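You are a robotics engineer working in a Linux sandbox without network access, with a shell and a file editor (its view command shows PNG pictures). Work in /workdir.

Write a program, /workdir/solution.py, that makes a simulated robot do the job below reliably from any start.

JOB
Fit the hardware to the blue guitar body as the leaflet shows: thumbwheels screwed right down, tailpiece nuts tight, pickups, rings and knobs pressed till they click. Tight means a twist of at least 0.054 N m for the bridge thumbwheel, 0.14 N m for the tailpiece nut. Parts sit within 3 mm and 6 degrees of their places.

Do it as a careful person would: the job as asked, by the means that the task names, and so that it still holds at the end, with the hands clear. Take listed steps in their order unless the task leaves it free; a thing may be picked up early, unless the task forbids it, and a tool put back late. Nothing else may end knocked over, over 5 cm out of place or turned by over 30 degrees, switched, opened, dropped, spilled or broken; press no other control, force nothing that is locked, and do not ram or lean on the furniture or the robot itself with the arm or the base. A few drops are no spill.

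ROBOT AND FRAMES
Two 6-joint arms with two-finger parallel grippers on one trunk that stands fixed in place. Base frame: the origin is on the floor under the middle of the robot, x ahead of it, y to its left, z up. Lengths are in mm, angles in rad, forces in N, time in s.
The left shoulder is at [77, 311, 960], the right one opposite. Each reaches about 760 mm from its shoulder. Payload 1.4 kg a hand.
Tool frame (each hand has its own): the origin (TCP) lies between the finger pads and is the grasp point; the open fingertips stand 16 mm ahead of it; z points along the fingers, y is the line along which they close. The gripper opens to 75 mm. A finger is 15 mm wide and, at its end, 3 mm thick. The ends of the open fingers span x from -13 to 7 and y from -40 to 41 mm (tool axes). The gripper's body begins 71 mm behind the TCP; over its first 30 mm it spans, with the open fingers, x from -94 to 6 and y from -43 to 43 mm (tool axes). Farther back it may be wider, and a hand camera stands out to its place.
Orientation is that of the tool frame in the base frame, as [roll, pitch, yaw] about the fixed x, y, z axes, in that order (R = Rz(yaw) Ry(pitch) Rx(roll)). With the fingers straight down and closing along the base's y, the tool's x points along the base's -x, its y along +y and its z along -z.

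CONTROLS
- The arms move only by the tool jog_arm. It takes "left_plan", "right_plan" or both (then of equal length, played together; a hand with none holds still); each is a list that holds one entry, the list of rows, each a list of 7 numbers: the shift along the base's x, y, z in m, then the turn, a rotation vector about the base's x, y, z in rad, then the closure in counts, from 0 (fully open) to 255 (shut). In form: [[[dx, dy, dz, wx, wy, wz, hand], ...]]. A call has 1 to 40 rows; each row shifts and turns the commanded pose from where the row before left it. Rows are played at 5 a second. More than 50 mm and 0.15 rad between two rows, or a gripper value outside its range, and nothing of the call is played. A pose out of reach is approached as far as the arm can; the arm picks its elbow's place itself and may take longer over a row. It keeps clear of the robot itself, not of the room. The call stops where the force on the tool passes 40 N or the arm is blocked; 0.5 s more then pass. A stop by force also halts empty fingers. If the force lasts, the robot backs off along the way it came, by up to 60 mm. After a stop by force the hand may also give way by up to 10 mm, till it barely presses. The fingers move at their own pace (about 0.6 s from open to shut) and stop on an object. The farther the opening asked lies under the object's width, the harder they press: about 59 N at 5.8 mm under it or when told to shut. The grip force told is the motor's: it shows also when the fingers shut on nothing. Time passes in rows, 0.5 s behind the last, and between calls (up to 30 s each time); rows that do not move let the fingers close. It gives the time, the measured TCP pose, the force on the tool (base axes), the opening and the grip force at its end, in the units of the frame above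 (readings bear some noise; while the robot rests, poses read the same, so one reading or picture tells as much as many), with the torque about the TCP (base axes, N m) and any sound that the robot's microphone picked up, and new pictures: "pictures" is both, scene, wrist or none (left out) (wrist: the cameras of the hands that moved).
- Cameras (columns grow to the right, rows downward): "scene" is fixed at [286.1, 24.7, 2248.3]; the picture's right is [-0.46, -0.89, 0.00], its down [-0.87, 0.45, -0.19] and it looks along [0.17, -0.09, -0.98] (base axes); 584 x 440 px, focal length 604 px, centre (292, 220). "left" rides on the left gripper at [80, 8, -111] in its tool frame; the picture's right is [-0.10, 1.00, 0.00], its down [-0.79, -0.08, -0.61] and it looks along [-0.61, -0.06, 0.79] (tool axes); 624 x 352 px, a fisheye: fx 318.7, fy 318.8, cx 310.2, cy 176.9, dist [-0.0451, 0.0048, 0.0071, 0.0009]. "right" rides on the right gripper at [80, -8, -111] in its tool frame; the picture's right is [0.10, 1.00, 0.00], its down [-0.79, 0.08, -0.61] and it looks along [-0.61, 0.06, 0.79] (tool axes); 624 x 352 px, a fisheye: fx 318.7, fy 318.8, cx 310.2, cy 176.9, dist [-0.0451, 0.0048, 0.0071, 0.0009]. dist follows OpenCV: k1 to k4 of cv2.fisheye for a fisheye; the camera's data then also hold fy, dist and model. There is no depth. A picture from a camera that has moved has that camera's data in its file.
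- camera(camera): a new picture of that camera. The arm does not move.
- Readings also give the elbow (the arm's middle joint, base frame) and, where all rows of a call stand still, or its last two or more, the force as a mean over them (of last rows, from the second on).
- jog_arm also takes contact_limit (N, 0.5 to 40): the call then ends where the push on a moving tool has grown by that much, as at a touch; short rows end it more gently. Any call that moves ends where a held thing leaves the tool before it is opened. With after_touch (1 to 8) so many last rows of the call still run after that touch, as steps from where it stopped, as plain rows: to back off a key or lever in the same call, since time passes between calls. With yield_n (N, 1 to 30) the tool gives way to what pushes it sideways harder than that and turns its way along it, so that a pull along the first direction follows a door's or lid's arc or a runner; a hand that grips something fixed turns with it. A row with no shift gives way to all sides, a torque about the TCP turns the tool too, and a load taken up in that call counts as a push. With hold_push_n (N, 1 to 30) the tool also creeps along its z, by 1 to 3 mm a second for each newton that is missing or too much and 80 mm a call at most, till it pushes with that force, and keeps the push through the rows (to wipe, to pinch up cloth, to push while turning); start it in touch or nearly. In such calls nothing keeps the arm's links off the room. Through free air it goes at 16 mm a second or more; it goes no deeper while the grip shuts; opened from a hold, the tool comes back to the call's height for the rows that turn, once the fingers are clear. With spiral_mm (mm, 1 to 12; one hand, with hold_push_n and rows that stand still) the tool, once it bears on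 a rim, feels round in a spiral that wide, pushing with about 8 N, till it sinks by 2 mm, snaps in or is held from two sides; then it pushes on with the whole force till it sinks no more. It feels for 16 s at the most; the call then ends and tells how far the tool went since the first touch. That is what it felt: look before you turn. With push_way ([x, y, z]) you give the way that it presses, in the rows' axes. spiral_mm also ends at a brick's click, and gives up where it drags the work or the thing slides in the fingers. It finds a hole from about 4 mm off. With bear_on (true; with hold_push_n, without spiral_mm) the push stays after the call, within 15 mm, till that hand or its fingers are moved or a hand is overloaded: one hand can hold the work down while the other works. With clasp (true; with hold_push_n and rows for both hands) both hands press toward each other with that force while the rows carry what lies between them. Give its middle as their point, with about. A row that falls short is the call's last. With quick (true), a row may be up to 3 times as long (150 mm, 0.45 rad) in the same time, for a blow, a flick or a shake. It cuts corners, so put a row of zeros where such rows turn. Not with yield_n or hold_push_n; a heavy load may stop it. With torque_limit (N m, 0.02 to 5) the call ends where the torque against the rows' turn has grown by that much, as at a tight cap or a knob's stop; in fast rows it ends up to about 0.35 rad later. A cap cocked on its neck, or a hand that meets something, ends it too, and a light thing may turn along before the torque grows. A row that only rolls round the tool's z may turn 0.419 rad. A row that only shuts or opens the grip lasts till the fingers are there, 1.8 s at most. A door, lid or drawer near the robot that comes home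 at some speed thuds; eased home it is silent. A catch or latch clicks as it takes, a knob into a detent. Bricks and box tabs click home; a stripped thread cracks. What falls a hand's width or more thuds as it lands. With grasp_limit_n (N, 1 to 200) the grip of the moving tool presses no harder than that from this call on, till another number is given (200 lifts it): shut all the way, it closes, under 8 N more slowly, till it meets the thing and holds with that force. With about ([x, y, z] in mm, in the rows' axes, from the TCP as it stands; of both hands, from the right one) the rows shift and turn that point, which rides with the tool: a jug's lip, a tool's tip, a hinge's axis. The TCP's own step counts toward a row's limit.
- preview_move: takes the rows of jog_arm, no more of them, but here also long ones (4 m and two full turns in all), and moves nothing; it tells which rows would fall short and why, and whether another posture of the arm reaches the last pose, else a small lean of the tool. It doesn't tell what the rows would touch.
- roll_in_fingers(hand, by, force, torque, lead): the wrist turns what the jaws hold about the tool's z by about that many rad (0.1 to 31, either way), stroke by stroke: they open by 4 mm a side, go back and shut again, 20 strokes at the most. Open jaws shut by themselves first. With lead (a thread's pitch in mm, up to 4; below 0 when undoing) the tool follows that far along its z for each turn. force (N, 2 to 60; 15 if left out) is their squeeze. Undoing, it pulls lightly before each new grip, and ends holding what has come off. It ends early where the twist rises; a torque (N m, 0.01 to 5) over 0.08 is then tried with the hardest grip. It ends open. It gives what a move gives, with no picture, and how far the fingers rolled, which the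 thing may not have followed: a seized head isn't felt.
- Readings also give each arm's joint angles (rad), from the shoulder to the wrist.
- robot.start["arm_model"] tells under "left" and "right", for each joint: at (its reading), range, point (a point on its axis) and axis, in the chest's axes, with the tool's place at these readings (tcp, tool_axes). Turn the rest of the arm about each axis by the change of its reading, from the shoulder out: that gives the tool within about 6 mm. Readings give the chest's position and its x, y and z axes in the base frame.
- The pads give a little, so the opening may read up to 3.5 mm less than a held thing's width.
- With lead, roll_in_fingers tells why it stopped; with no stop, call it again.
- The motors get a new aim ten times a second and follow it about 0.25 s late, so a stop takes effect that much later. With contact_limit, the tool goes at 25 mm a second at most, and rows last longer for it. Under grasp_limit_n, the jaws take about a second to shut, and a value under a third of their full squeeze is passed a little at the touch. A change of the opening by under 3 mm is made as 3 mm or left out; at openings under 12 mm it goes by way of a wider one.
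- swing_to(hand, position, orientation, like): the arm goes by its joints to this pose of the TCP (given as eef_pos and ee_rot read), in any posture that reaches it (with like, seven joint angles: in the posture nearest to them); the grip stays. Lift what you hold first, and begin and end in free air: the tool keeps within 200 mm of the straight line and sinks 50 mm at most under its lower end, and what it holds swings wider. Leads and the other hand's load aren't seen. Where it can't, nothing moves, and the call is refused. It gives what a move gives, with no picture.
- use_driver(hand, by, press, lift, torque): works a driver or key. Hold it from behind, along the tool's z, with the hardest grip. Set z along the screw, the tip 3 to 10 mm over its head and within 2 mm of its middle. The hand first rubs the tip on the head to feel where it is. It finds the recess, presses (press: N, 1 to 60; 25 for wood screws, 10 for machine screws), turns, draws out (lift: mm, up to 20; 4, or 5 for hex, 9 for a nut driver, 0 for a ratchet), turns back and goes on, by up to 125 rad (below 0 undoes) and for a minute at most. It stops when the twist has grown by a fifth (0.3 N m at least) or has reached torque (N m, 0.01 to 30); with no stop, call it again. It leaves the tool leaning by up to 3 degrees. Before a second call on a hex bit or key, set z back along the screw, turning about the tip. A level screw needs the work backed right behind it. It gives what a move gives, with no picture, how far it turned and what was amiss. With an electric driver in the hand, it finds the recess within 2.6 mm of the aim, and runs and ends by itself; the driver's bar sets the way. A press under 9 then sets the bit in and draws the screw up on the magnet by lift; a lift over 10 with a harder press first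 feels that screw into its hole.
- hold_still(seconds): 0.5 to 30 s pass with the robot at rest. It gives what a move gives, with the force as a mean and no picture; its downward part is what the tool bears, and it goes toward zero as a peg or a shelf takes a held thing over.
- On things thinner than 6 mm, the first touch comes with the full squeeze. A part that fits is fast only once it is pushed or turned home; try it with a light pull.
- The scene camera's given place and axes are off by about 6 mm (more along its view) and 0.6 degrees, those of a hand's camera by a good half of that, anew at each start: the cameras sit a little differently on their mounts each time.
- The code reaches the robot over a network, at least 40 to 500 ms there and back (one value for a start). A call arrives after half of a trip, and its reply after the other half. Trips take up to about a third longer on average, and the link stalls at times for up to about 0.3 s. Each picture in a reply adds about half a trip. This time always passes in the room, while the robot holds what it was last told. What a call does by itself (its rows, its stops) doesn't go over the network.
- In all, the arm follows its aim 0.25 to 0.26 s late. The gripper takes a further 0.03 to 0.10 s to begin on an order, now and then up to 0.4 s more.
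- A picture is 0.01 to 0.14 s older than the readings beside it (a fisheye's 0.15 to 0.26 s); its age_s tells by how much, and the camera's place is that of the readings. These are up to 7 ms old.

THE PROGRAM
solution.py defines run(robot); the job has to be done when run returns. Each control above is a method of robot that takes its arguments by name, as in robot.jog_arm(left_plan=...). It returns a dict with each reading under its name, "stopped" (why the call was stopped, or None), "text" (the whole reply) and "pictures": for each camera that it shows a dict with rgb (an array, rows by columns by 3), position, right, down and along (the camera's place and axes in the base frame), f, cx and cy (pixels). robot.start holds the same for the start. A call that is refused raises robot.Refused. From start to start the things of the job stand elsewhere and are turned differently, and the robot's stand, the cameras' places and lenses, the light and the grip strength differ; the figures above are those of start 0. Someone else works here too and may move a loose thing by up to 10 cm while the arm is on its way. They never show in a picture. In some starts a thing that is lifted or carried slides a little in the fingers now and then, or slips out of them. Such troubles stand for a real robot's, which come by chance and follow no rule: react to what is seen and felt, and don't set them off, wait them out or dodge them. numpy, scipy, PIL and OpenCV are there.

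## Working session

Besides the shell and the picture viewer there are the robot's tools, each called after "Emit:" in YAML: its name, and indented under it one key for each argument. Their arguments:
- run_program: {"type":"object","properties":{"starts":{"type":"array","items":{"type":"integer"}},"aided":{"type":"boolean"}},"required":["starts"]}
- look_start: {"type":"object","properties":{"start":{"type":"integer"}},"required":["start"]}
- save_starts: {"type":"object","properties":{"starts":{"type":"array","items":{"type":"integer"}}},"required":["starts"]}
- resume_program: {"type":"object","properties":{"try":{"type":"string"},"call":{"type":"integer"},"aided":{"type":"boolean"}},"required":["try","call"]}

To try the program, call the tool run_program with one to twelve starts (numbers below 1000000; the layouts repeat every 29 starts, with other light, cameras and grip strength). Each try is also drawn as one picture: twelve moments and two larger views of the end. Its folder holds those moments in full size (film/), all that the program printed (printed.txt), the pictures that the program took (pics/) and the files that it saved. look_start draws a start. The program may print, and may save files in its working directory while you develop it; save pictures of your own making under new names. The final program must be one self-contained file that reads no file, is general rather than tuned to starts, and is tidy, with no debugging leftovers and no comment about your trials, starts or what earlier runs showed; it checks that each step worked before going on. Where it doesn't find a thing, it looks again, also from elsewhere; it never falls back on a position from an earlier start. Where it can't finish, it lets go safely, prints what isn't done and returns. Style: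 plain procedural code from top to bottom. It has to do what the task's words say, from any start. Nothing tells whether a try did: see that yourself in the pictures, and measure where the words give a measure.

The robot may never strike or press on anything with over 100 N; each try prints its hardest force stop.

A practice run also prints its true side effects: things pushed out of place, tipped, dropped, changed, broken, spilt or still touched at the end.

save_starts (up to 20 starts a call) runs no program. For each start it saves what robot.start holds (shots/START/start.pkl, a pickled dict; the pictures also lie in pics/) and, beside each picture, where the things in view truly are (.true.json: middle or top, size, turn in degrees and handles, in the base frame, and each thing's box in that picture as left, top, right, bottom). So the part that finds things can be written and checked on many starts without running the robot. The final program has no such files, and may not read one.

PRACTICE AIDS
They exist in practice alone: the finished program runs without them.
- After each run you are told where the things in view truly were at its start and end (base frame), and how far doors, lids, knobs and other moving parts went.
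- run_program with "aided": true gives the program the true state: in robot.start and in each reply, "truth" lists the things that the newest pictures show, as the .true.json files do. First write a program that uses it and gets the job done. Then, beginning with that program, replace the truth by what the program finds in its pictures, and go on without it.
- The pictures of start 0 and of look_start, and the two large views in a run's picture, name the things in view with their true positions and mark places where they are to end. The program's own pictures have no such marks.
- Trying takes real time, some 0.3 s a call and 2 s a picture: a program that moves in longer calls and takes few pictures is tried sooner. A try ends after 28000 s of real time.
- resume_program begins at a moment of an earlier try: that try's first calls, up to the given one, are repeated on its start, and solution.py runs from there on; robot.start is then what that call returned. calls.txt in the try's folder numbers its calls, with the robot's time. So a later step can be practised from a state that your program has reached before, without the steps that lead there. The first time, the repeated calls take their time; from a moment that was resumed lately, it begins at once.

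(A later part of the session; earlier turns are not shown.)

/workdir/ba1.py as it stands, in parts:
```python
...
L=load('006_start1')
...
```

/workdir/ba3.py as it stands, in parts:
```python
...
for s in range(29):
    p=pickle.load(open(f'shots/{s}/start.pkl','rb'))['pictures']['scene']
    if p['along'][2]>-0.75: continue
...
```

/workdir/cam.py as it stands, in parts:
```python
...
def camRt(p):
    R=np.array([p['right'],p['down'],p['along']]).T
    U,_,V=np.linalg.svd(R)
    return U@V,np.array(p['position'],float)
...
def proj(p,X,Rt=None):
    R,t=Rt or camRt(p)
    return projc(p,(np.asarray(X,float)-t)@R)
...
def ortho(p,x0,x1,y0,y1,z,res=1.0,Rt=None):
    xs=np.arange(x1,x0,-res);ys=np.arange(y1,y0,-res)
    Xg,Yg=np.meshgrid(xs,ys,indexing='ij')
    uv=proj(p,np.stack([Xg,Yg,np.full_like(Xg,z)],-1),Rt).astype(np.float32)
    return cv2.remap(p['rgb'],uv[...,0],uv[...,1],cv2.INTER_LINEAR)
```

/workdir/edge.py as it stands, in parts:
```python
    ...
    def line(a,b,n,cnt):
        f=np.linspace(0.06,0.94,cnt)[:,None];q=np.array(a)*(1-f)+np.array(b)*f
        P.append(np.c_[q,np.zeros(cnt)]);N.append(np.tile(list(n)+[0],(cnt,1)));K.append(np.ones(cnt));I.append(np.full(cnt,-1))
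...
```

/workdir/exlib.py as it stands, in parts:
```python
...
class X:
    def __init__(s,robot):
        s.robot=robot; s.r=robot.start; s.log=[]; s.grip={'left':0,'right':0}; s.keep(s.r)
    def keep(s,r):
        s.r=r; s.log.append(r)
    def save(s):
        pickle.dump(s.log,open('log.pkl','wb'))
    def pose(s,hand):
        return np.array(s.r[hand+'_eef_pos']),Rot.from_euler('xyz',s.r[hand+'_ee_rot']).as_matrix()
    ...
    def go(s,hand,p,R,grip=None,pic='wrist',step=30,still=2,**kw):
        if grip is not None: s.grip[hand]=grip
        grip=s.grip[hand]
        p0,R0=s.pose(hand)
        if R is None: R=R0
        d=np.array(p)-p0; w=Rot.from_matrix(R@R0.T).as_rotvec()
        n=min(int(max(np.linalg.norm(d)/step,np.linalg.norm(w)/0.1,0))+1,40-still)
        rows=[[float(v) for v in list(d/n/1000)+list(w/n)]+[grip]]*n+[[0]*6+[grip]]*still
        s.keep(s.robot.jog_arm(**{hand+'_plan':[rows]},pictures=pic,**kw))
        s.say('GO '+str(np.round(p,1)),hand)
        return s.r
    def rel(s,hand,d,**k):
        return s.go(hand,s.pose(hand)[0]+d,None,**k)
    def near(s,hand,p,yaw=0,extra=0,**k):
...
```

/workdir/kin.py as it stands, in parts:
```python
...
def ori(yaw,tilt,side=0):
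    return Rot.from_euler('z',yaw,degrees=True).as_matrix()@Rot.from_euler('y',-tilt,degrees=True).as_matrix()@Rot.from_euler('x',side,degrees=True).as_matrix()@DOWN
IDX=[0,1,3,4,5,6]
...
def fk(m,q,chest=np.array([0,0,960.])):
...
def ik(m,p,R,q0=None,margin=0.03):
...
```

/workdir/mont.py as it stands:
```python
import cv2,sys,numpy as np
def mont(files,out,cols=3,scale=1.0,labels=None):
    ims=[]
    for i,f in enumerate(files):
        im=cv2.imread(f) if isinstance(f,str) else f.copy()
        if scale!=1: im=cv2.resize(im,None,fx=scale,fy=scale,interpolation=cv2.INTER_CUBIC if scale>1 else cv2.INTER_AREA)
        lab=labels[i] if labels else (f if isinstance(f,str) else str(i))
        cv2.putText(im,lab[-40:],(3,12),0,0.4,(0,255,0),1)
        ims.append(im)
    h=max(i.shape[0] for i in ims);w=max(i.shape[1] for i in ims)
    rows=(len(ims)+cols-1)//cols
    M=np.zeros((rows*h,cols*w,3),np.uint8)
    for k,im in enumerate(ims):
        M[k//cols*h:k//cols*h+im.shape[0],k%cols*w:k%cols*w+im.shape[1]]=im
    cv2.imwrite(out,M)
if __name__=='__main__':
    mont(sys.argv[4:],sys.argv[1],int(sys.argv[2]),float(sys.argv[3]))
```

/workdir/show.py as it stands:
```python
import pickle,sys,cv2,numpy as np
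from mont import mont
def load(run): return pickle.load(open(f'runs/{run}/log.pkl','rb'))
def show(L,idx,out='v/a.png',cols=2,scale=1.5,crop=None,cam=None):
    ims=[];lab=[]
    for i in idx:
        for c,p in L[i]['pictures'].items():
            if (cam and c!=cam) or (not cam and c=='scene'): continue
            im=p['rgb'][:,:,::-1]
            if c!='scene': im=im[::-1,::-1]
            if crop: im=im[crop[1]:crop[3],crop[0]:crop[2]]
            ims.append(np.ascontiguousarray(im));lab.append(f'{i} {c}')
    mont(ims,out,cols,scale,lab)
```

```bash
cd /workdir; cat > ov.py <<'E'
from show import *;from edge import *
def zoom(p,c,half,k,pts=(),flip=True):
    x0,y0=int(c[0])-half,int(c[1])-half
    im=cv2.warpAffine(p['rgb'][:,:,::-1].copy(),np.array([[k,0,-k*x0],[0,k,-k*y0]],float),(2*half*k,2*half*k),flags=cv2.INTER_CUBIC)
    for uv,col in pts:
        for u in uv: cv2.circle(im,(int(round((u[0]-x0)*k)),int(round((u[1]-y0)*k))),1,col,-1)
    return np.ascontiguousarray(im[::-1,::-1]) if flip else im
def circ(c,r,n=24):
    a=np.arange(n)*2*np.pi/n;return np.array(c)+r*np.c_[np.cos(a),np.sin(a),0*a]
E
python3 - <<'E'
from ov import *
M,basis,poses=pickle.load(open('ba3.pkl','rb'));L=load('006_start1');L7=load('007_start1')
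import ba1
ims=[]
pk=[[4,28.7,7.5,2.],[2.5,21.7,6,2],[3,13,7,1.5]]
def add(p,Rt,k):
    x,y=M['pins'][k];r,h,fr,fh=pk[[0,0,1,1,2,2,2,2][k]]
    ims.append(zoom(p,proj(p,[x,y,h/2],Rt),45,5,[(proj(p,np.vstack([circ([x,y,h],r),circ([x,y,0],fr),circ([x,y,fh],fr)]),Rt),(0,0,255))]))
for i,k in[(12,0),(12,2),(10,1),(10,5)]: add(L[i]['pictures']['left'],poses[(i,'left')],k)
R0,t0=camRt(L[14]['pictures']['left']);R1,t1=poses[(14,'left')]
for i in (5,):
    p=L7[i]['pictures']['left'];R,t=camRt(p)
    Rt,a,b=fit(p,(R1@R0.T@R,t-t0+t1),M,basis,None);print(a,b)
    for k in (1,3,5,0): add(p,Rt,k)
mont(ims,'v/a.png',4)
E
```

```text
352 403
```

View /workdir/v/a.png

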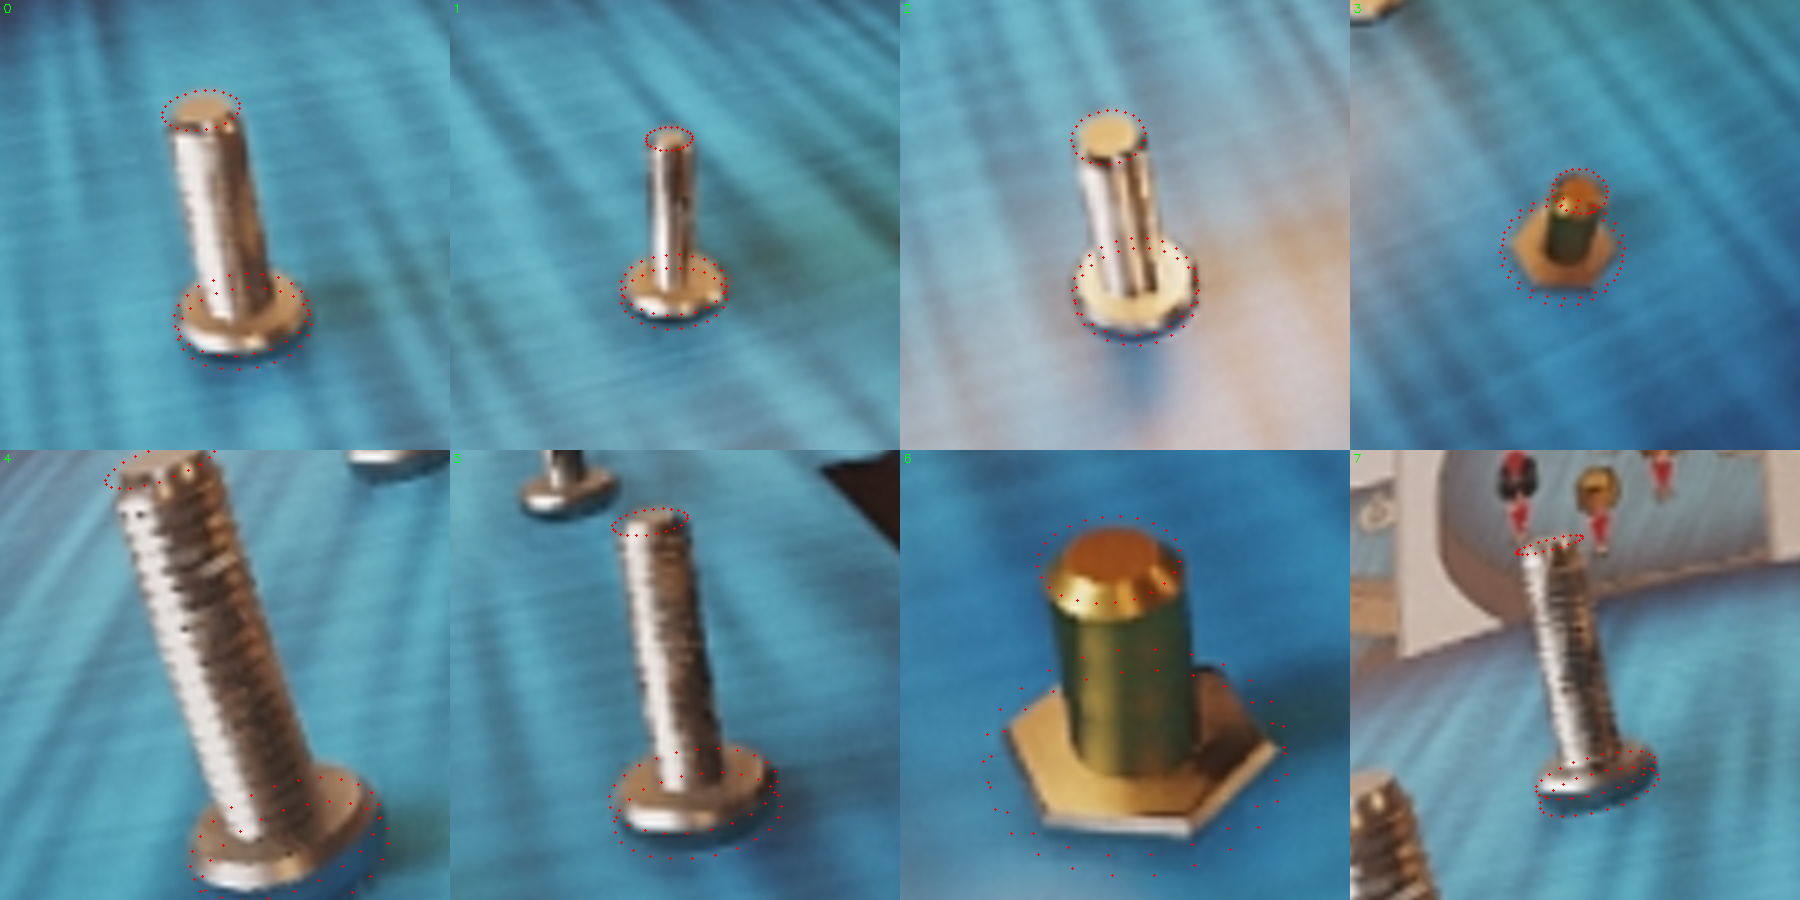

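```bash
cd /workdir; python3 - <<'E'
from show import *;from kin import *;from edge import *
import re
np.set_printoptions(precision=1,suppress=True,linewidth=160)
L=load('006_start1')
lines=[l for l in open('runs/006_start1/printed.txt') if ' GO ' in l]
cmd={h:np.array(L[0][h+'_eef_pos']) for h in('left','right')}
for k,l in enumerate(lines,1):
    tgt=np.array([float(v) for v in re.search(r'GO \[(.*?)\]',l).group(1).split()]);h='left' if 'left' in l else 'right'
    cmd[h]=cmd[h]+tgt-np.array(L[k-1][h+'_eef_pos'])
    m=L[0]['arm_model'][h];q=np.array(L[k][h+'_joint angles'])[IDX];q0=np.array(L[k-1][h+'_joint angles'])[IDX]
    p,R,_=fk(m,q)
    print(k,h[0],np.array(L[k][h+'_eef_pos'])-cmd[h],'fk',p-L[k][h+'_eef_pos'],np.sign(np.round(q-q0,2)).astype(int),L[k].get(h+'_mean force'))
E
```

```text
1 l [-0.7 -1.2  1.5] fk [ 0.2 -0.3  0.7] [-1  1 -1 -1  0 -1] [-4.69, -0.26, -1.73]
2 l [ 1.2 -1.2  0.1] fk [-0.1  0.4  0.5] [-1 -1  1 -1  0  0] [3.63, 0.73, -0.16]
3 l [2.1 2.8 2.7] fk [-0.4  0.  -0.6] [ 1  1 -1  1  0 -1] [-6.29, -0.86, -0.36]
4 l [-0.1  1.6  1. ] fk [-0.  -0.1 -0.5] [ 0  1 -1 -1  0  0] [-5.79, -1.13, -0.09]
5 l [ 1.2  1.  -1.9] fk [-0.7 -0.7 -0.8] [ 1 -1  1 -1  0  0] [1.82, 0.01, 0.01]
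6 l [0.5 1.  0.3] fk [-0.5  0.2 -0.3] [ 1  0 -1  1  0  0] [-1.82, 0.18, 0.11]
7 l [-0.2 -0.  -2.8] fk [0.4 0.1 0.1] [ 1 -1  1 -1  0  0] [3.05, 0.34, -0.79]
8 l [-0.8 -1.9  1.6] fk [ 0.  -0.1 -0.2] [ 1  1 -1  1  0  0] [-6.29, 0.64, -0.73]
9 l [ 0.3 -1.2  2.1] fk [-0.1  0.3 -0.5] [ 1  1 -1 -1  0  0] [-6.98, 1.2, -1.03]
10 l [ 0.5  0.5 -3.4] fk [-0.1  0.3  0.2] [ 1 -1  1 -1  0  0] [2.02, -0.48, 0.36]
11 l [-0.   1.1  3.7] fk [-0.3  0.1 -0.7] [ 0  1 -1 -1  0  0] [-4.36, 1.33, -0.21]
12 l [-0.9 -1.1  3.1] fk [0.2 0.4 0.1] [-1  1  1 -1  0  0] [-3.54, 1.17, 0.35]
13 l [-0.5 -1.1  3.9] fk [0.1 0.5 0.1] [ 0  1 -1 -1  0  0] [-0.42, 0.01, 0.29]
14 l [ 2.3  1.  -2.5] fk [0.2 0.3 0.1] [1 0 1 1 0 0] [5.45, -1.8, -0.41]
15 l [ 0.7  0.5 -6.1] fk [-0.6  0.1 -0.6] [ 1 -1  1  1  0  0] [2.71, -1.13, -0.48]
16 l [-0.8  1.2 -2.3] fk [ 0.1 -0.3  0. ] [ 1 -1 -1  1  0  0] [-2.04, 1.18, -0.72]
17 l [-0.5  1.9  4.2] fk [ 0.   0.5 -0.2] [ 1  1 -1 -1  0  0] [-5.17, 2.41, 0.15]
18 l [ 2.  -1.1 -2. ] fk [-0.1  0.1  0.1] [ 1 -1  1  1  0  0] [5.03, -2.65, 0.13]
19 l [ 0.6 -1.2  2.1] fk [ 0.1 -0.3 -0.4] [-1 -1 -1 -1  0  0] [-4.91, 1.27, -0.92]
20 l [ 2.  -0.5 -2.8] fk [0.  0.5 0.2] [ 1 -1 -1  1  0  0] [-0.99, -0.3, -0.87]
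21 l [ 1.3 -1.4  3.5] fk [0.4 0.1 0.5] [-1  1  1  1  0  1] [-1.23, 0.1, 0.28]
22 l [-0.7  0.7 -2.8] fk [-0.1  0.4 -0. ] [ 1  1  1  0  1 -1] [1.78, -0.68, -0.49]
23 l [-0.4  0.8 -1.1] fk [0.5 0.1 0.6] [ 1 -1  1  1 -1 -1] [-0.15, 0.19, -0.42]
24 l [ 0.7 -1.  -2. ] fk [-0.2  0.1  0.1] [-1 -1  1 -1  0  1] [2.01, -0.51, -0.14]
25 l [ 2.1 -0.4 -0.4] fk [0.2 0.2 0.2] [-1 -1  1  1  1  1] [3.19, 0.15, 0.38]
26 r [-3.2 -1.6  0.8] fk [ 0.1 -0.3 -0. ] [-1  1 -1 -1  1 -1] [-3.44, -1.09, -0.88]
27 r [-0.6  0.5  0.3] fk [-0.3 -0.3  0.1] [-1 -1  1 -1  0  0] [2.47, -0.03, 0.13]
28 r [-2.2 -2.4  1. ] fk [ 0.3 -0.   0.2] [ 1  1 -1 -1 -1  0] [-2.61, -0.46, -0.14]
29 r [-0.9 -0.5  0.6] fk [-0.5 -0.2 -0.3] [-1  1  0 -1  0  1] [-1.22, 0.02, 0.13]
30 r [-0.1 -1.6  1. ] fk [-0.2  0.1 -0. ] [ 1  1 -1  1  0  0] [-3.26, 0.02, -0.06]
31 r [-2.9 -0.9  1. ] fk [-0.2 -0.  -0.3] [ 1  1 -1  1  0  0] [-5.16, -0.46, 0.31]
32 r [-1.6  0.2  0.3] fk [-0.  -0.   0.4] [-1  1 -1 -1  0  0] [-3.26, 0.05, -0.26]
33 r [-2.4 -1.1 -5.8] fk [ 0.3 -0.3  0.5] [ 1 -1 -1  1 -1  0] [-3.19, -0.49, -1.38]
34 r [0.9 0.1 6.3] fk [ 0.5 -0.5  0.2] [ 1  0  1 -1  0  0] [-1.41, 0.03, 0.8]
35 r [-0.4 -2.   1.7] fk [-0.3  0.  -0.5] [ 0  1  0 -1  0  0] [-3.64, -1.37, 0.42]
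36 r [-0.9 -1.9 -2.6] fk [0.5 0.  0.5] [1 0 1 1 0 0] [-1.23, -0.56, -0.35]
37 r [ 0.7 -0.6  0.6] fk [-0.3  0.3 -0.3] [ 1  0 -1  1  0  0] [-3.05, -1.68, -0.37]
38 r [-0.1 -2.1  3. ] fk [-0.4  0.6  0.2] [ 1  1  1 -1  0  0] [-4.51, -2.74, 0.42]
39 r [ 0.4 -0.3 -4.3] fk [ 0.5 -0.7  0.5] [-1 -1  1  1  0  0] [-1.41, -0.66, -1.35]
40 r [ 0.5 -3.4  1.2] fk [ 0.3  0.1 -0.3] [ 1  1 -1  0  0  0] [-4.04, -2.71, -0.86]
41 r [-0.9 -1.6  3.8] fk [-0.  -0.2 -0.2] [-1 -1  1 -1  1  0] [-2.11, -0.65, -0.46]
42 r [ 1.  -0.8  0.8] fk [0.1 0.2 0.3] [ 1  1 -1  1  0 -1] [-1.51, -0.84, 0.09]
43 r [-0.9  0.1 -2.1] fk [-0.4  0.3 -0.7] [-1  0  0  1 -1  1] [6.12, 2.05, 0.75]
44 r [ 3.1  2.2 -0.7] fk [-0.1 -0.2 -0.2] [-1 -1  1  1  1 -1] [1.86, 0.12, 0.38]
```

```bash
cd /workdir; python3 - <<'E'
import json,pickle,collections
import numpy as np
from cam import *;from mont import mont
ims=[];lab=[]
for s in range(29):
    seen={}
    for c in ('scene','left','right'):
        for th in json.load(open(f'shots/{s}/pics/000_{c}.true.json'))['things']: seen[(th['name'],tuple(th['centre']))]=th
    g=lambda n:sorted([(int(t['centre'][1]),int(t['centre'][0]),int(t.get('yaw',0))) for k,t in seen.items() if n in k[0]])
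    f=lambda l:' '.join(f'({x},{y})' for y,x,_ in l)
    print(s,'mic',f(g('micro')),'W',f(g('thumb')),'N',f(g('nut')),'G',f(g('gold')),'B',f(g('tone')),'T',f(g('stop')),'P',[(x,y,a) for y,x,a in g('bridge pick')+g('neck pick')])
    p=pickle.load(open(f'shots/{s}/start.pkl','rb'))['pictures']['scene']
    if s in(0,1,8,10,15,24):
        im=ortho(p,150,1000,-650,700,740,1.6)[:,:,::-1].copy()
        for x in range(200,1000,100): cv2.line(im,(0,int((1000-x)/1.6)),(1000,int((1000-x)/1.6)),(0,255,0),1);cv2.putText(im,str(x),(0,int((1000-x)/1.6)),0,0.4,(0,255,0))
        for y in range(-600,700,100): cv2.line(im,(int((700-y)/1.6),0),(int((700-y)/1.6),1000),(0,255,0),1);cv2.putText(im,str(y),(int((700-y)/1.6),525),0,0.4,(0,255,0))
        ims.append(im);lab.append(str(s))
mont(ims,'v/a.png',2,1,lab)
E
```

```text
0 mic (234,419) W (633,250) (633,326) N (589,249) (586,344) G (465,242) (434,404) B (425,229) (383,349) T (437,-345) P [(653, -349, -91), (652, -429, -91)]
1 mic  W (583,350) (583,426) N (513,350) (515,454) G (437,316) (514,506) B (363,344) (386,514) T (359,-259) P [(575, -260, -90), (586, -345, -177)]
2 mic (183,519) W (572,350) (572,426) N (531,334) (506,449) G (455,333) (459,419) B (362,350) (483,518) T (385,-256) P [(582, -259, -173), (600, -340, -91)]
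3 mic (233,519) W (633,350) (633,426) N (569,336) (497,517) G (510,360) (473,447) B (383,344) (439,507) T (452,-253) P [(668, -254, -90), (668, -334, -90)]
4 mic (233,519) W (633,350) (633,426) N (536,330) (522,426) G (489,341) (537,500) B (402,346) (401,432) T (408,-239) P [(624, -247, -92), (621, -327, -92)]
5 mic (184,569) W (583,400) (583,476) N (504,371) (539,485) G (448,380) (432,559) B (373,400) (347,568) T (383,-206) P [(599, -203, -89), (601, -283, -89)]
6 mic (234,469) W (633,300) (633,376) N (563,300) (574,456) G (477,267) (521,459) B (423,300) (386,468) T (416,-301) P [(632, -302, -90), (632, -382, -90)]
7 mic (184,469) W (583,300) (583,376) N (529,263) (510,394) G (443,300) (437,406) B (373,300) (336,390) T (369,-303) P [(585, -308, -92), (589, -408, 81)]
8 mic (183,369) W (583,200) (583,276) N (545,176) (489,286) G (443,200) (443,276) B (382,181) (384,368) T (374,-392) P [(590, -391, -90), (590, -471, -90)]
9 mic (184,469) W (583,300) (583,376) N (547,303) (535,465) G (443,300) (464,459) B (349,299) (409,458) T (370,-302) P [(586, -303, -90), (585, -383, -90)]
10 mic (234,419) W (633,250) (633,326) N (536,235) (552,408) G (493,250) (504,405) B (403,228) (386,408) T (443,-355) P [(652, -337, -65), (661, -429, -89)]
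11 mic (233,519) W (633,350) (633,426) N (534,323) (596,509) G (493,350) (493,426) B (421,341) (394,453) T (425,-248) P [(641, -248, -90), (641, -328, -90)]
12 mic (184,519) W (583,350) (583,426) N (533,320) (546,452) G (446,332) (441,458) B (373,350) (334,438) T (382,-239) P [(598, -244, -91), (597, -324, -91)]
13 mic (234,419) W (633,250) (633,326) N (585,258) (540,317) G (495,232) (471,416) B (423,250) (384,356) T (429,-348) P [(650, -370, 68), (642, -435, -92)]
14 mic (183,419) W (583,250) (583,326) N (529,213) (479,325) G (443,250) (443,326) B (373,250) (348,340) T (372,-356) P [(588, -349, -88), (590, -429, -88)]
15 mic (184,469) W (583,300) (583,376) N (513,300) (511,396) G (394,295) (426,372) B (352,299) (337,441) T (372,-296) P [(592, -270, -92), (589, -373, -89)]
16 mic (183,469) W (576,308) (573,384) N (506,306) (475,403) G (436,303) (433,379) B (366,301) (363,523) T (379,-303) P [(595, -306, -91), (594, -386, -91)]
17 mic (183,419) W (583,250) (583,326) N (529,263) (530,412) G (443,250) (436,406) B (350,227) (357,339) T (375,-348) P [(591, -348, -90), (603, -405, 94)]
18 mic  W (583,250) (583,326) N (505,262) (513,326) G (450,234) (486,403) B (373,250) (353,333) T (392,-352) P [(608, -354, -91), (607, -434, -91)]
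19 mic (184,419) W (583,250) (583,326) N (530,273) (491,312) G (443,250) (373,406) B (387,248) (350,354) T (388,-352) P [(604, -343, -88), (598, -413, -101)]
20 mic (183,519) W (583,350) (583,426) N (534,345) (476,506) G (456,320) (418,506) B (335,346) (389,459) T (382,-250) P [(598, -250, -90), (598, -330, -90)]
21 mic  W (583,300) (583,376) N (546,303) (483,398) G (421,302) (443,376) B (370,269) (394,409) T (396,-310) P [(612, -303, -88), (614, -383, -88)]
22 mic  W (573,390) (568,466) N (530,352) (528,467) G (455,359) (463,451) B (333,341) (358,452) T (391,-253) P [(616, -241, 51), (609, -328, -89)]
23 mic (234,369) W (633,200) (633,276) N (543,165) (579,360) G (468,173) (485,293) B (423,200) (423,276) T (423,-403) P [(639, -409, -92), (648, -477, 102)]
24 mic (234,519) W (633,350) (633,426) N (555,314) (537,461) G (494,332) (500,509) B (403,336) (446,446) T (440,-246) P [(648, -259, 83), (655, -328, -90)]
25 mic (234,419) W (633,250) (633,326) N (563,250) (582,311) G (521,225) (549,417) B (423,250) (409,398) T (429,-354) P [(645, -347, -88), (647, -427, -88)]
26 mic (184,519) W (583,350) (583,426) N (526,335) (540,448) G (448,331) (342,505) B (373,350) (369,448) T (389,-243) P [(605, -244, -90), (615, -336, 73)]
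27 mic (183,419) W (583,250) (583,326) N (513,250) (526,409) G (454,227) (432,343) B (366,221) (403,408) T (359,-351) P [(588, -365, -8), (572, -439, -92)]
28 mic (184,369) W (583,200) (583,276) N (529,171) (542,356) G (443,200) (509,274) B (390,192) (407,348) T (372,-406) P [(593, -411, 8), (590, -481, -88)]
```

View /workdir/v/a.png

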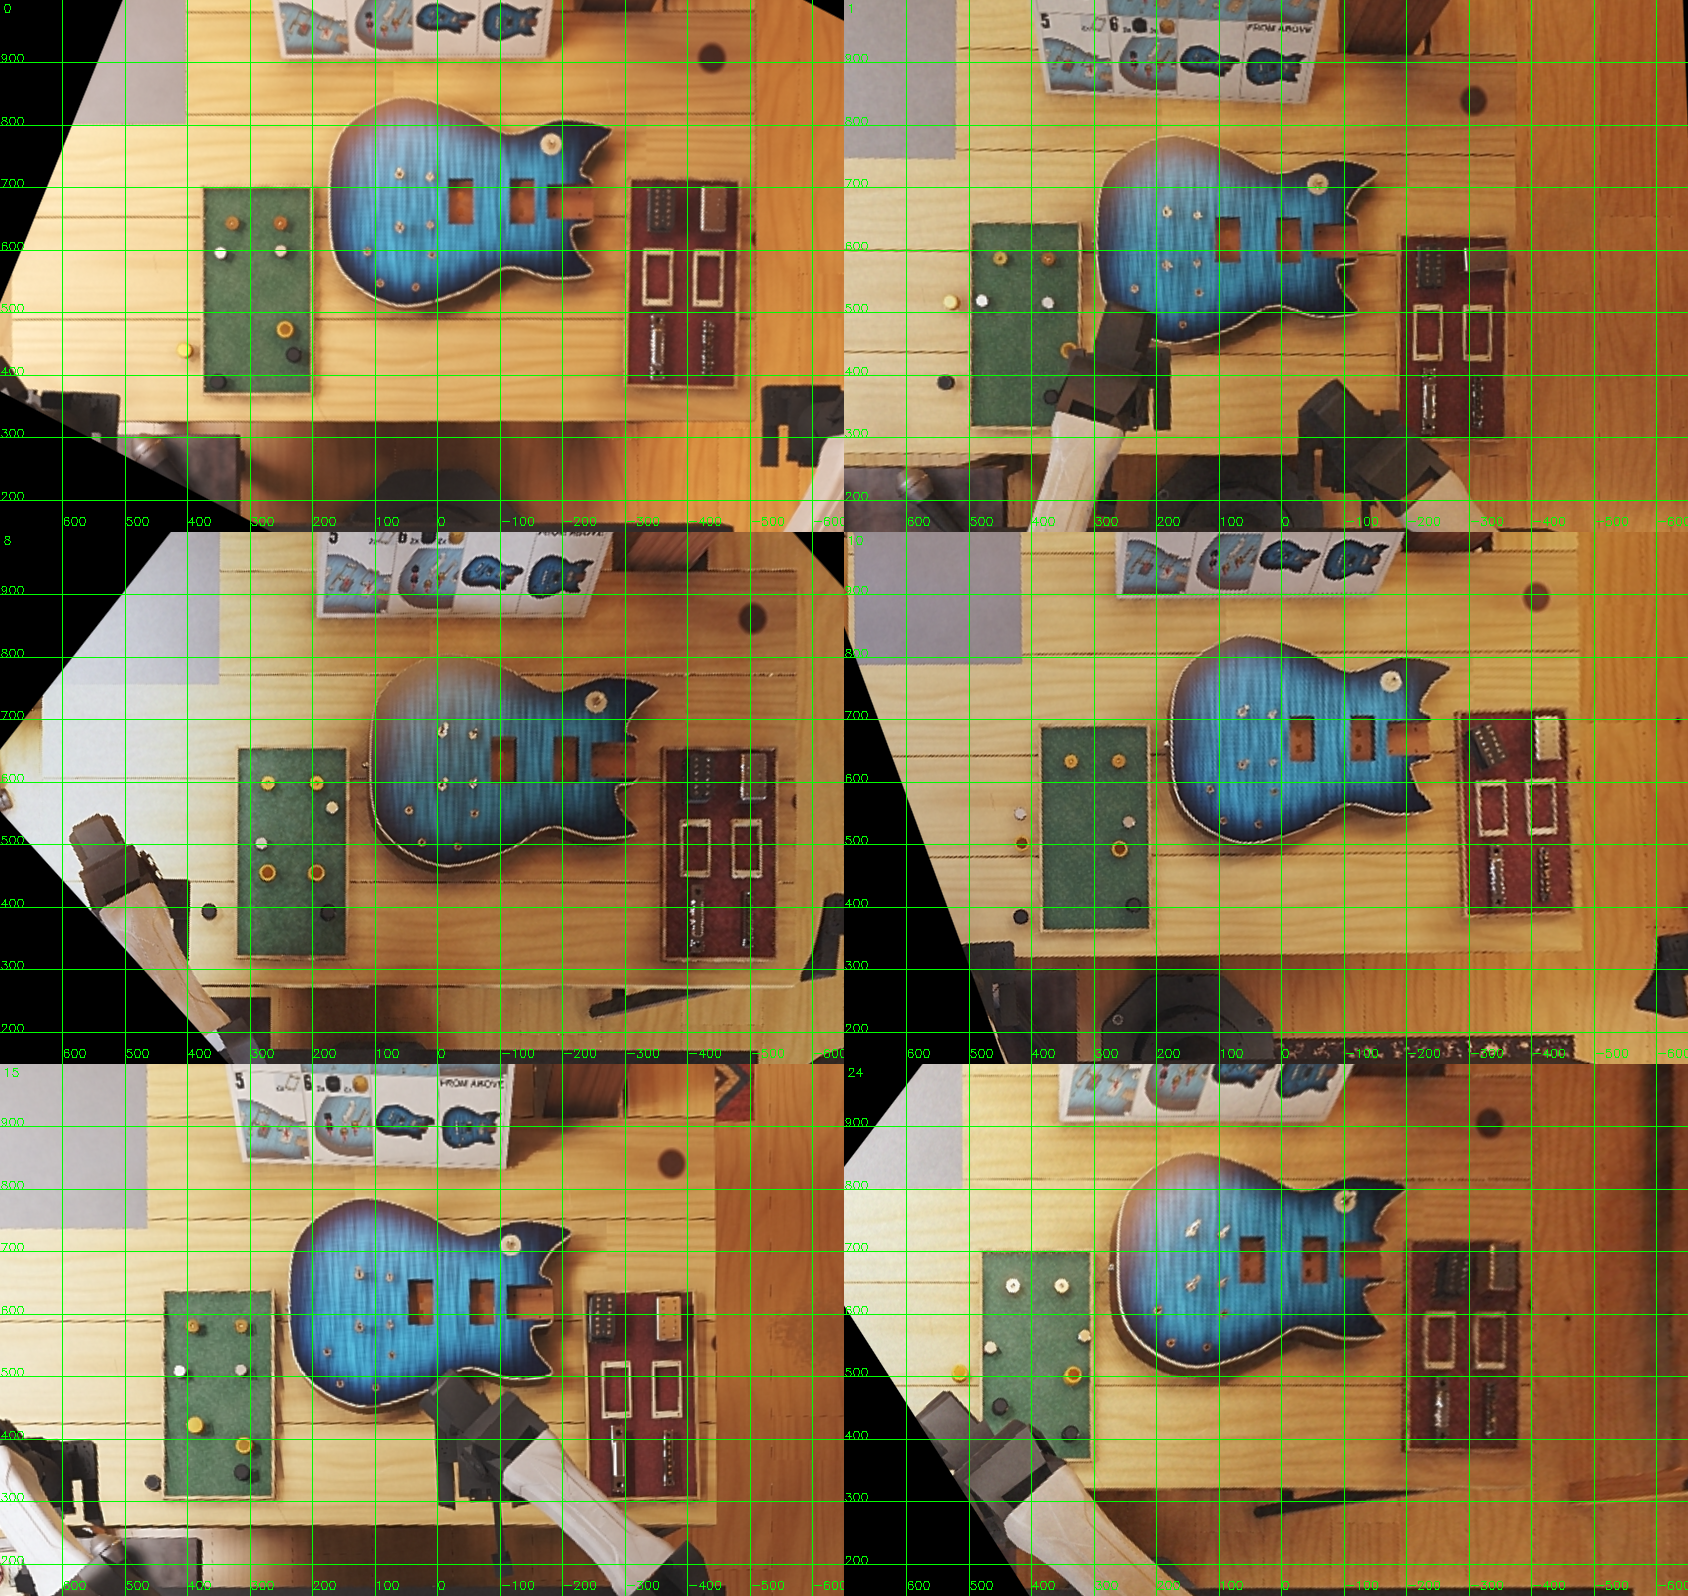

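```bash
cd /workdir; python3 - <<'E'
s=open('exlib.py').read()
s=s.replace("s.keep(s.r)\n    def keep","s.cmd={h:s.pose(h) for h in('left','right')}; s.keep(s.r)\n    def keep")
s=s.replace("s.r=r; s.log.append(r)","s.r=r; r['cmd']=dict(s.cmd); s.log.append(r)")
s=s.replace("p0,R0=s.pose(hand)\n","p0,R0=s.cmd[hand]\n").replace("        s.keep(s.robot.jog_arm(","        s.cmd[hand]=(np.array(p,float),R)\n        s.keep(s.robot.jog_arm(")
s=s.replace("return s.go(hand,s.pose(hand)[0]+d","return s.go(hand,s.cmd[hand][0]+d")
open('exlib.py','w').write(s)
E
cat > ex4.py <<'E'
def run(robot):
    x=X(robot);x.say=lambda *a:None
    rng=np.random.default_rng(1)
    try:
        w=sorted([t['centre'] for t in robot.start['truth'] if 'thumb' in t['name']],key=lambda c:c[1])[0]
        bx,by=w[0]+27,w[1]-300
        x.near('right',[330,-380,970],pic='none')
        for hand,sg in(('left',1),('right',-1)):
            m=robot.start['arm_model'][hand]
            x.near(hand,[400,sg*200,930],pic='none')
            n=0
            while n<16:
                p=np.array([rng.uniform(380,bx),by+rng.uniform(-150,150)+sg*60,rng.uniform(850,930)])
                if sg*p[1]<-40: continue
                az=np.degrees(np.arctan2(p[1]-sg*300,p[0]-60))
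                look=np.degrees(np.arctan2(by+20-p[1],bx+60-p[0]))+rng.uniform(-35,35)
                R=ori(az,rng.uniform(0,32),rng.uniform(-12,12))@Rot.from_euler('z',-(look-az),degrees=True).as_matrix()
                if ik(m,p+[12,0,0],R,margin=0.1)[1]>1: continue
                x.go(hand,p,R);n+=1
                if n in(5,10):
                    for d in([0,8,0],[0,-8,0],[0,-8,0],[0,8,0]): x.rel(hand,d,pic='wrist' if d[1]*(np.sum(x.cmd[hand][0]-p))<-1 else 'none')
            x.near(hand,[420,sg*200,930],pic='none')
            x.near(hand,[450,sg*480,880],pic='none')
            for g in(0,90,180,255):
                x.rel(hand,[0,0,0],grip=g,still=5)
            x.near(hand,[330,sg*380,970],pic='none')
    finally: x.save()
E
cat kin.py exlib.py ex4.py > solution.py
```

```text
(no output)
```

Emit:
run_program:
  starts: [2,7,8,15]
  aided: true

```text
start 2: the program ran to its end; ended at 148 s after 65 calls; force stops 0; side effects: none; picture: runs/008_start2/film.png
truly, at the start (base frame, mm): saddle bridge middle [384.0, -336.0, 753.0], turned -91.0 degrees; stop tailpiece middle [385.0, -256.0, 753.0], turned -91.0 degrees; silver neck pickup middle [600.0, -340.0, 760.0], turned -91.0 degrees; pickup ring middle [495.0, -338.0, 750.0], turned -91.0 degrees; black bridge pickup middle [582.0, -259.0, 760.0], turned -173.0 degrees; pickup ring middle [496.0, -258.0, 750.0], turned -91.0 degrees; bridge thumbwheel middle [572.0, 426.0, 756.0], turned -90.0 degrees; tailpiece nut middle [506.0, 449.0, 753.0], turned 138.0 degrees; gold volume knob middle [459.0, 419.0, 754.0], turned -38.0 degrees; black tone knob middle [483.0, 518.0, 748.0], turned -32.0 degrees; bridge thumbwheel middle [572.0, 350.0, 756.0], turned -90.0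 degrees; tailpiece nut middle [531.0, 334.0, 753.0], turned -109.0 degrees; gold volume knob middle [455.0, 333.0, 754.0], turned 88.0 degrees; black tone knob middle [362.0, 350.0, 754.0], turned -90.0 degrees; hand microphone middle [183.0, 519.0, 774.0], turned 94.0 degrees; cassette winder crank middle [190.0, 734.0, 792.0], turned to -0.0 degrees (shut 0.0, open 360.0)
truly, at the end (base frame, mm): saddle bridge middle [384.0, -336.0, 753.0], turned -91.0 degrees; stop tailpiece middle [385.0, -256.0, 753.0], turned -91.0 degrees; silver neck pickup middle [600.0, -340.0, 760.0], turned -91.0 degrees; pickup ring middle [495.0, -338.0, 750.0], turned -91.0 degrees; black bridge pickup middle [582.0, -259.0, 760.0], turned -173.0 degrees; pickup ring middle [496.0, -258.0, 750.0], turned -91.0 degrees; bridge thumbwheel middle [572.0, 426.0, 756.0], turned -90.0 degrees; tailpiece nut middle [506.0, 449.0, 753.0], turned 138.0 degrees; gold volume knob middle [459.0, 419.0, 754.0], turned -38.0 degrees; black tone knob middle [483.0, 518.0, 748.0], turned -32.0 degrees; bridge thumbwheel middle [572.0, 350.0, 756.0], turned -90.0 degrees; tailpiece nut middle [531.0, 334.0, 753.0], turned -109.0 degrees; gold volume knob middle [455.0, 333.0, 754.0], turned 88.0 degrees; black tone knob middle [362.0, 350.0, 754.0], turned -90.0 degrees; knob tray middle [467.0, 388.0, 749.0], turned -90.0 degrees; hand microphone middle [183.0, 519.0, 774.0], turned 94.0 degrees
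truly, parts that move: cassette winder crank turns from 0 (shut) to 360 (open) degrees: -0 at the start, -0 to -0 on the way, -0 at the end

start 7: the program ran to its end; ended at 143 s after 65 calls; force stops 0; side effects: none; picture: runs/008_start7/film.png
truly, at the start (base frame, mm): saddle bridge middle [367.0, -383.0, 753.0], turned -92.0 degrees; stop tailpiece middle [369.0, -303.0, 753.0], turned -92.0 degrees; silver neck pickup middle [589.0, -408.0, 760.0], turned 81.0 degrees; pickup ring middle [478.0, -386.0, 750.0], turned -92.0 degrees; black bridge pickup middle [585.0, -308.0, 760.0], turned -92.0 degrees; pickup ring middle [480.0, -306.0, 750.0], turned -92.0 degrees; bridge thumbwheel middle [583.0, 376.0, 756.0], turned -90.0 degrees; tailpiece nut middle [510.0, 394.0, 753.0], turned 52.0 degrees; gold volume knob middle [437.0, 406.0, 754.0], turned -91.0 degrees; black tone knob middle [336.0, 390.0, 754.0], turned 48.0 degrees; bridge thumbwheel middle [583.0, 300.0, 756.0], turned -90.0 degrees; tailpiece nut middle [529.0, 263.0, 753.0], turned -129.0 degrees; gold volume knob middle [443.0, 300.0, 754.0], turned -90.0 degrees; black tone knob middle [373.0, 300.0, 754.0], turned -90.0 degrees; hand microphone middle [184.0, 469.0, 774.0], turned 94.0 degrees; cassette winder crank middle [190.0, 684.0, 792.0], turned to -0.0 degrees (shut 0.0, open 360.0)
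truly, at the end (base frame, mm): saddle bridge middle [367.0, -383.0, 753.0], turned -92.0 degrees; stop tailpiece middle [369.0, -303.0, 753.0], turned -92.0 degrees; silver neck pickup middle [589.0, -408.0, 760.0], turned 81.0 degrees; pickup ring middle [478.0, -386.0, 750.0], turned -92.0 degrees; black bridge pickup middle [585.0, -308.0, 760.0], turned -92.0 degrees; pickup ring middle [480.0, -306.0, 750.0], turned -92.0 degrees; bridge thumbwheel middle [583.0, 376.0, 756.0], turned -90.0 degrees; tailpiece nut middle [510.0, 394.0, 753.0], turned 52.0 degrees; gold volume knob middle [437.0, 406.0, 754.0], turned -91.0 degrees; black tone knob middle [336.0, 390.0, 754.0], turned 48.0 degrees; bridge thumbwheel middle [583.0, 300.0, 756.0], turned -90.0 degrees; tailpiece nut middle [529.0, 263.0, 753.0], turned -129.0 degrees; gold volume knob middle [443.0, 300.0, 754.0], turned -90.0 degrees; black tone knob middle [373.0, 300.0, 754.0], turned -90.0 degrees; hand microphone middle [184.0, 469.0, 774.0], turned 94.0 degrees; pickup tray middle [471.0, -345.0, 746.0], turned -92.0 degrees
truly, parts that move: cassette winder crank turns from 0 (shut) to 360 (open) degrees: -0 at the start, -0 to -0 on the way, -0 at the end

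start 8: the program ran to its end; ended at 166 s after 65 calls; force stops 0; side effects: none; picture: runs/008_start8/film.png
truly, at the start (base frame, mm): saddle bridge middle [374.0, -472.0, 753.0], turned -90.0 degrees; stop tailpiece middle [374.0, -392.0, 753.0], turned -90.0 degrees; silver neck pickup middle [590.0, -471.0, 760.0], turned -90.0 degrees; pickup ring middle [485.0, -472.0, 750.0], turned -90.0 degrees; black bridge pickup middle [590.0, -391.0, 760.0], turned -90.0 degrees; pickup ring middle [485.0, -392.0, 750.0], turned -90.0 degrees; bridge thumbwheel middle [583.0, 276.0, 756.0], turned -90.0 degrees; tailpiece nut middle [489.0, 286.0, 753.0], turned 56.0 degrees; gold volume knob middle [443.0, 276.0, 754.0], turned -90.0 degrees; black tone knob middle [384.0, 368.0, 748.0], turned 108.0 degrees; bridge thumbwheel middle [583.0, 200.0, 756.0], turned -90.0 degrees; tailpiece nut middle [545.0, 176.0, 753.0], turned -109.0 degrees; gold volume knob middle [443.0, 200.0, 754.0], turned -90.0 degrees; black tone knob middle [382.0, 181.0, 754.0], turned 140.0 degrees; hand microphone middle [183.0, 369.0, 774.0], turned 94.0 degrees; cassette winder crank middle [190.0, 584.0, 792.0], turned to -0.0 degrees (shut 0.0, open 360.0)
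truly, at the end (base frame, mm): saddle bridge middle [374.0, -472.0, 753.0], turned -90.0 degrees; stop tailpiece middle [374.0, -392.0, 753.0], turned -90.0 degrees; silver neck pickup middle [590.0, -471.0, 760.0], turned -90.0 degrees; pickup ring middle [485.0, -472.0, 750.0], turned -90.0 degrees; black bridge pickup middle [590.0, -391.0, 760.0], turned -90.0 degrees; pickup ring middle [485.0, -392.0, 750.0], turned -90.0 degrees; bridge thumbwheel middle [583.0, 276.0, 756.0], turned -90.0 degrees; tailpiece nut middle [489.0, 286.0, 753.0], turned 56.0 degrees; gold volume knob middle [443.0, 276.0, 754.0], turned -90.0 degrees; black tone knob middle [384.0, 368.0, 748.0], turned 108.0 degrees; bridge thumbwheel middle [583.0, 200.0, 756.0], turned -90.0 degrees; tailpiece nut middle [545.0, 176.0, 753.0], turned -109.0 degrees; gold volume knob middle [443.0, 200.0, 754.0], turned -90.0 degrees; black tone knob middle [382.0, 181.0, 754.0], turned 140.0 degrees; hand microphone middle [183.0, 369.0, 774.0], turned 94.0 degrees; pickup tray middle [477.0, -432.0, 746.0], turned -90.0 degrees
truly, parts that move: cassette winder crank turns from 0 (shut) to 360 (open) degrees: -0 at the start, -0 to -0 on the way, -0 at the end

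start 15: the program ran to its end; ended at 146 s after 65 calls; force stops 0; side effects: none; picture: runs/008_start15/film.png
truly, at the start (base frame, mm): saddle bridge middle [373.0, -376.0, 753.0], turned -89.0 degrees; stop tailpiece middle [372.0, -296.0, 753.0], turned -89.0 degrees; silver neck pickup middle [589.0, -373.0, 760.0], turned -89.0 degrees; pickup ring middle [484.0, -374.0, 750.0], turned -89.0 degrees; black bridge pickup middle [592.0, -270.0, 760.0], turned -92.0 degrees; pickup ring middle [483.0, -294.0, 750.0], turned -89.0 degrees; bridge thumbwheel middle [583.0, 376.0, 756.0], turned -90.0 degrees; tailpiece nut middle [511.0, 396.0, 753.0], turned -98.0 degrees; gold volume knob middle [426.0, 372.0, 754.0], turned 179.0 degrees; black tone knob middle [337.0, 441.0, 748.0], turned -46.0 degrees; bridge thumbwheel middle [583.0, 300.0, 756.0], turned -90.0 degrees; tailpiece nut middle [513.0, 300.0, 753.0], turned -90.0 degrees; gold volume knob middle [394.0, 295.0, 754.0], turned 156.0 degrees; black tone knob middle [352.0, 299.0, 754.0], turned 90.0 degrees; hand microphone middle [184.0, 469.0, 774.0], turned 94.0 degrees; cassette winder crank middle [190.0, 684.0, 792.0], turned to -0.0 degrees (shut 0.0, open 360.0)
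truly, at the end (base frame, mm): saddle bridge middle [373.0, -376.0, 753.0], turned -89.0 degrees; stop tailpiece middle [372.0, -296.0, 753.0], turned -89.0 degrees; silver neck pickup middle [589.0, -373.0, 760.0], turned -89.0 degrees; pickup ring middle [484.0, -374.0, 750.0], turned -89.0 degrees; black bridge pickup middle [592.0, -270.0, 760.0], turned -92.0 degrees; pickup ring middle [483.0, -294.0, 750.0], turned -89.0 degrees; bridge thumbwheel middle [583.0, 376.0, 756.0], turned -90.0 degrees; tailpiece nut middle [511.0, 396.0, 753.0], turned -98.0 degrees; gold volume knob middle [426.0, 372.0, 754.0], turned 179.0 degrees; black tone knob middle [337.0, 441.0, 748.0], turned -46.0 degrees; bridge thumbwheel middle [583.0, 300.0, 756.0], turned -90.0 degrees; tailpiece nut middle [513.0, 300.0, 753.0], turned -90.0 degrees; gold volume knob middle [394.0, 295.0, 754.0], turned 156.0 degrees; black tone knob middle [352.0, 299.0, 754.0], turned 90.0 degrees; hand microphone middle [184.0, 469.0, 774.0], turned 94.0 degrees; pickup tray middle [475.0, -334.0, 746.0], turned -89.0 degrees
truly, parts that move: cassette winder crank turns from 0 (shut) to 360 (open) degrees: -0 at the start, -0 to -0 on the way, -0 at the end
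```

```bash
cd /workdir; ls -l --time-style=full-iso runs/*/log.pkl
```

```text
-rw-r--r-- 1 agent agent 31300226 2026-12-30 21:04:38.772628324 +0000 runs/006_start1/log.pkl
-rw-r--r-- 1 agent agent 11279201 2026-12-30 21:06:35.120633886 +0000 runs/007_start1/log.pkl
-rw-r--r-- 1 agent agent 34039291 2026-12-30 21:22:51.028680541 +0000 runs/008_start15/log.pkl
-rw-r--r-- 1 agent agent 34039135 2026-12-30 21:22:51.424680559 +0000 runs/008_start2/log.pkl
-rw-r--r-- 1 agent agent 34038979 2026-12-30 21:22:48.984680443 +0000 runs/008_start7/log.pkl
-rw-r--r-- 1 agent agent 34039039 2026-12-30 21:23:09.788681437 +0000 runs/008_start8/log.pkl
```

```bash
cd /workdir; python3 - <<'E'
from show import *
L=load('008_start15')
idx=[i for i,l in enumerate(L) if l['pictures']]
print([(i,L[i]['left_width'],L[i]['right_width']) for i in idx if L[i]['left_width']<74 or L[i]['right_width']<74][:8])
ims=[]
for i,c in((29,'left'),(30,'left'),(32,'left'),(61,'right')):
    im=L[i]['pictures'][c]['rgb'][::-1,::-1,::-1].astype(float);im=(255*(im/255)**0.6).astype(np.uint8)[:260,80:540]
    im=cv2.resize(im,None,fx=2,fy=2,interpolation=cv2.INTER_CUBIC);ims.append(im)
mont(ims,'v/a.png',2)
E
```

```text
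[(30, 49.0, 75.0), (31, 22.0, 75.0), (32, 0.0, 75.0), (35, 0.0, 75.0), (36, 0.0, 75.0), (37, 0.0, 75.0), (38, 0.0, 75.0), (39, 0.0, 75.0)]
```

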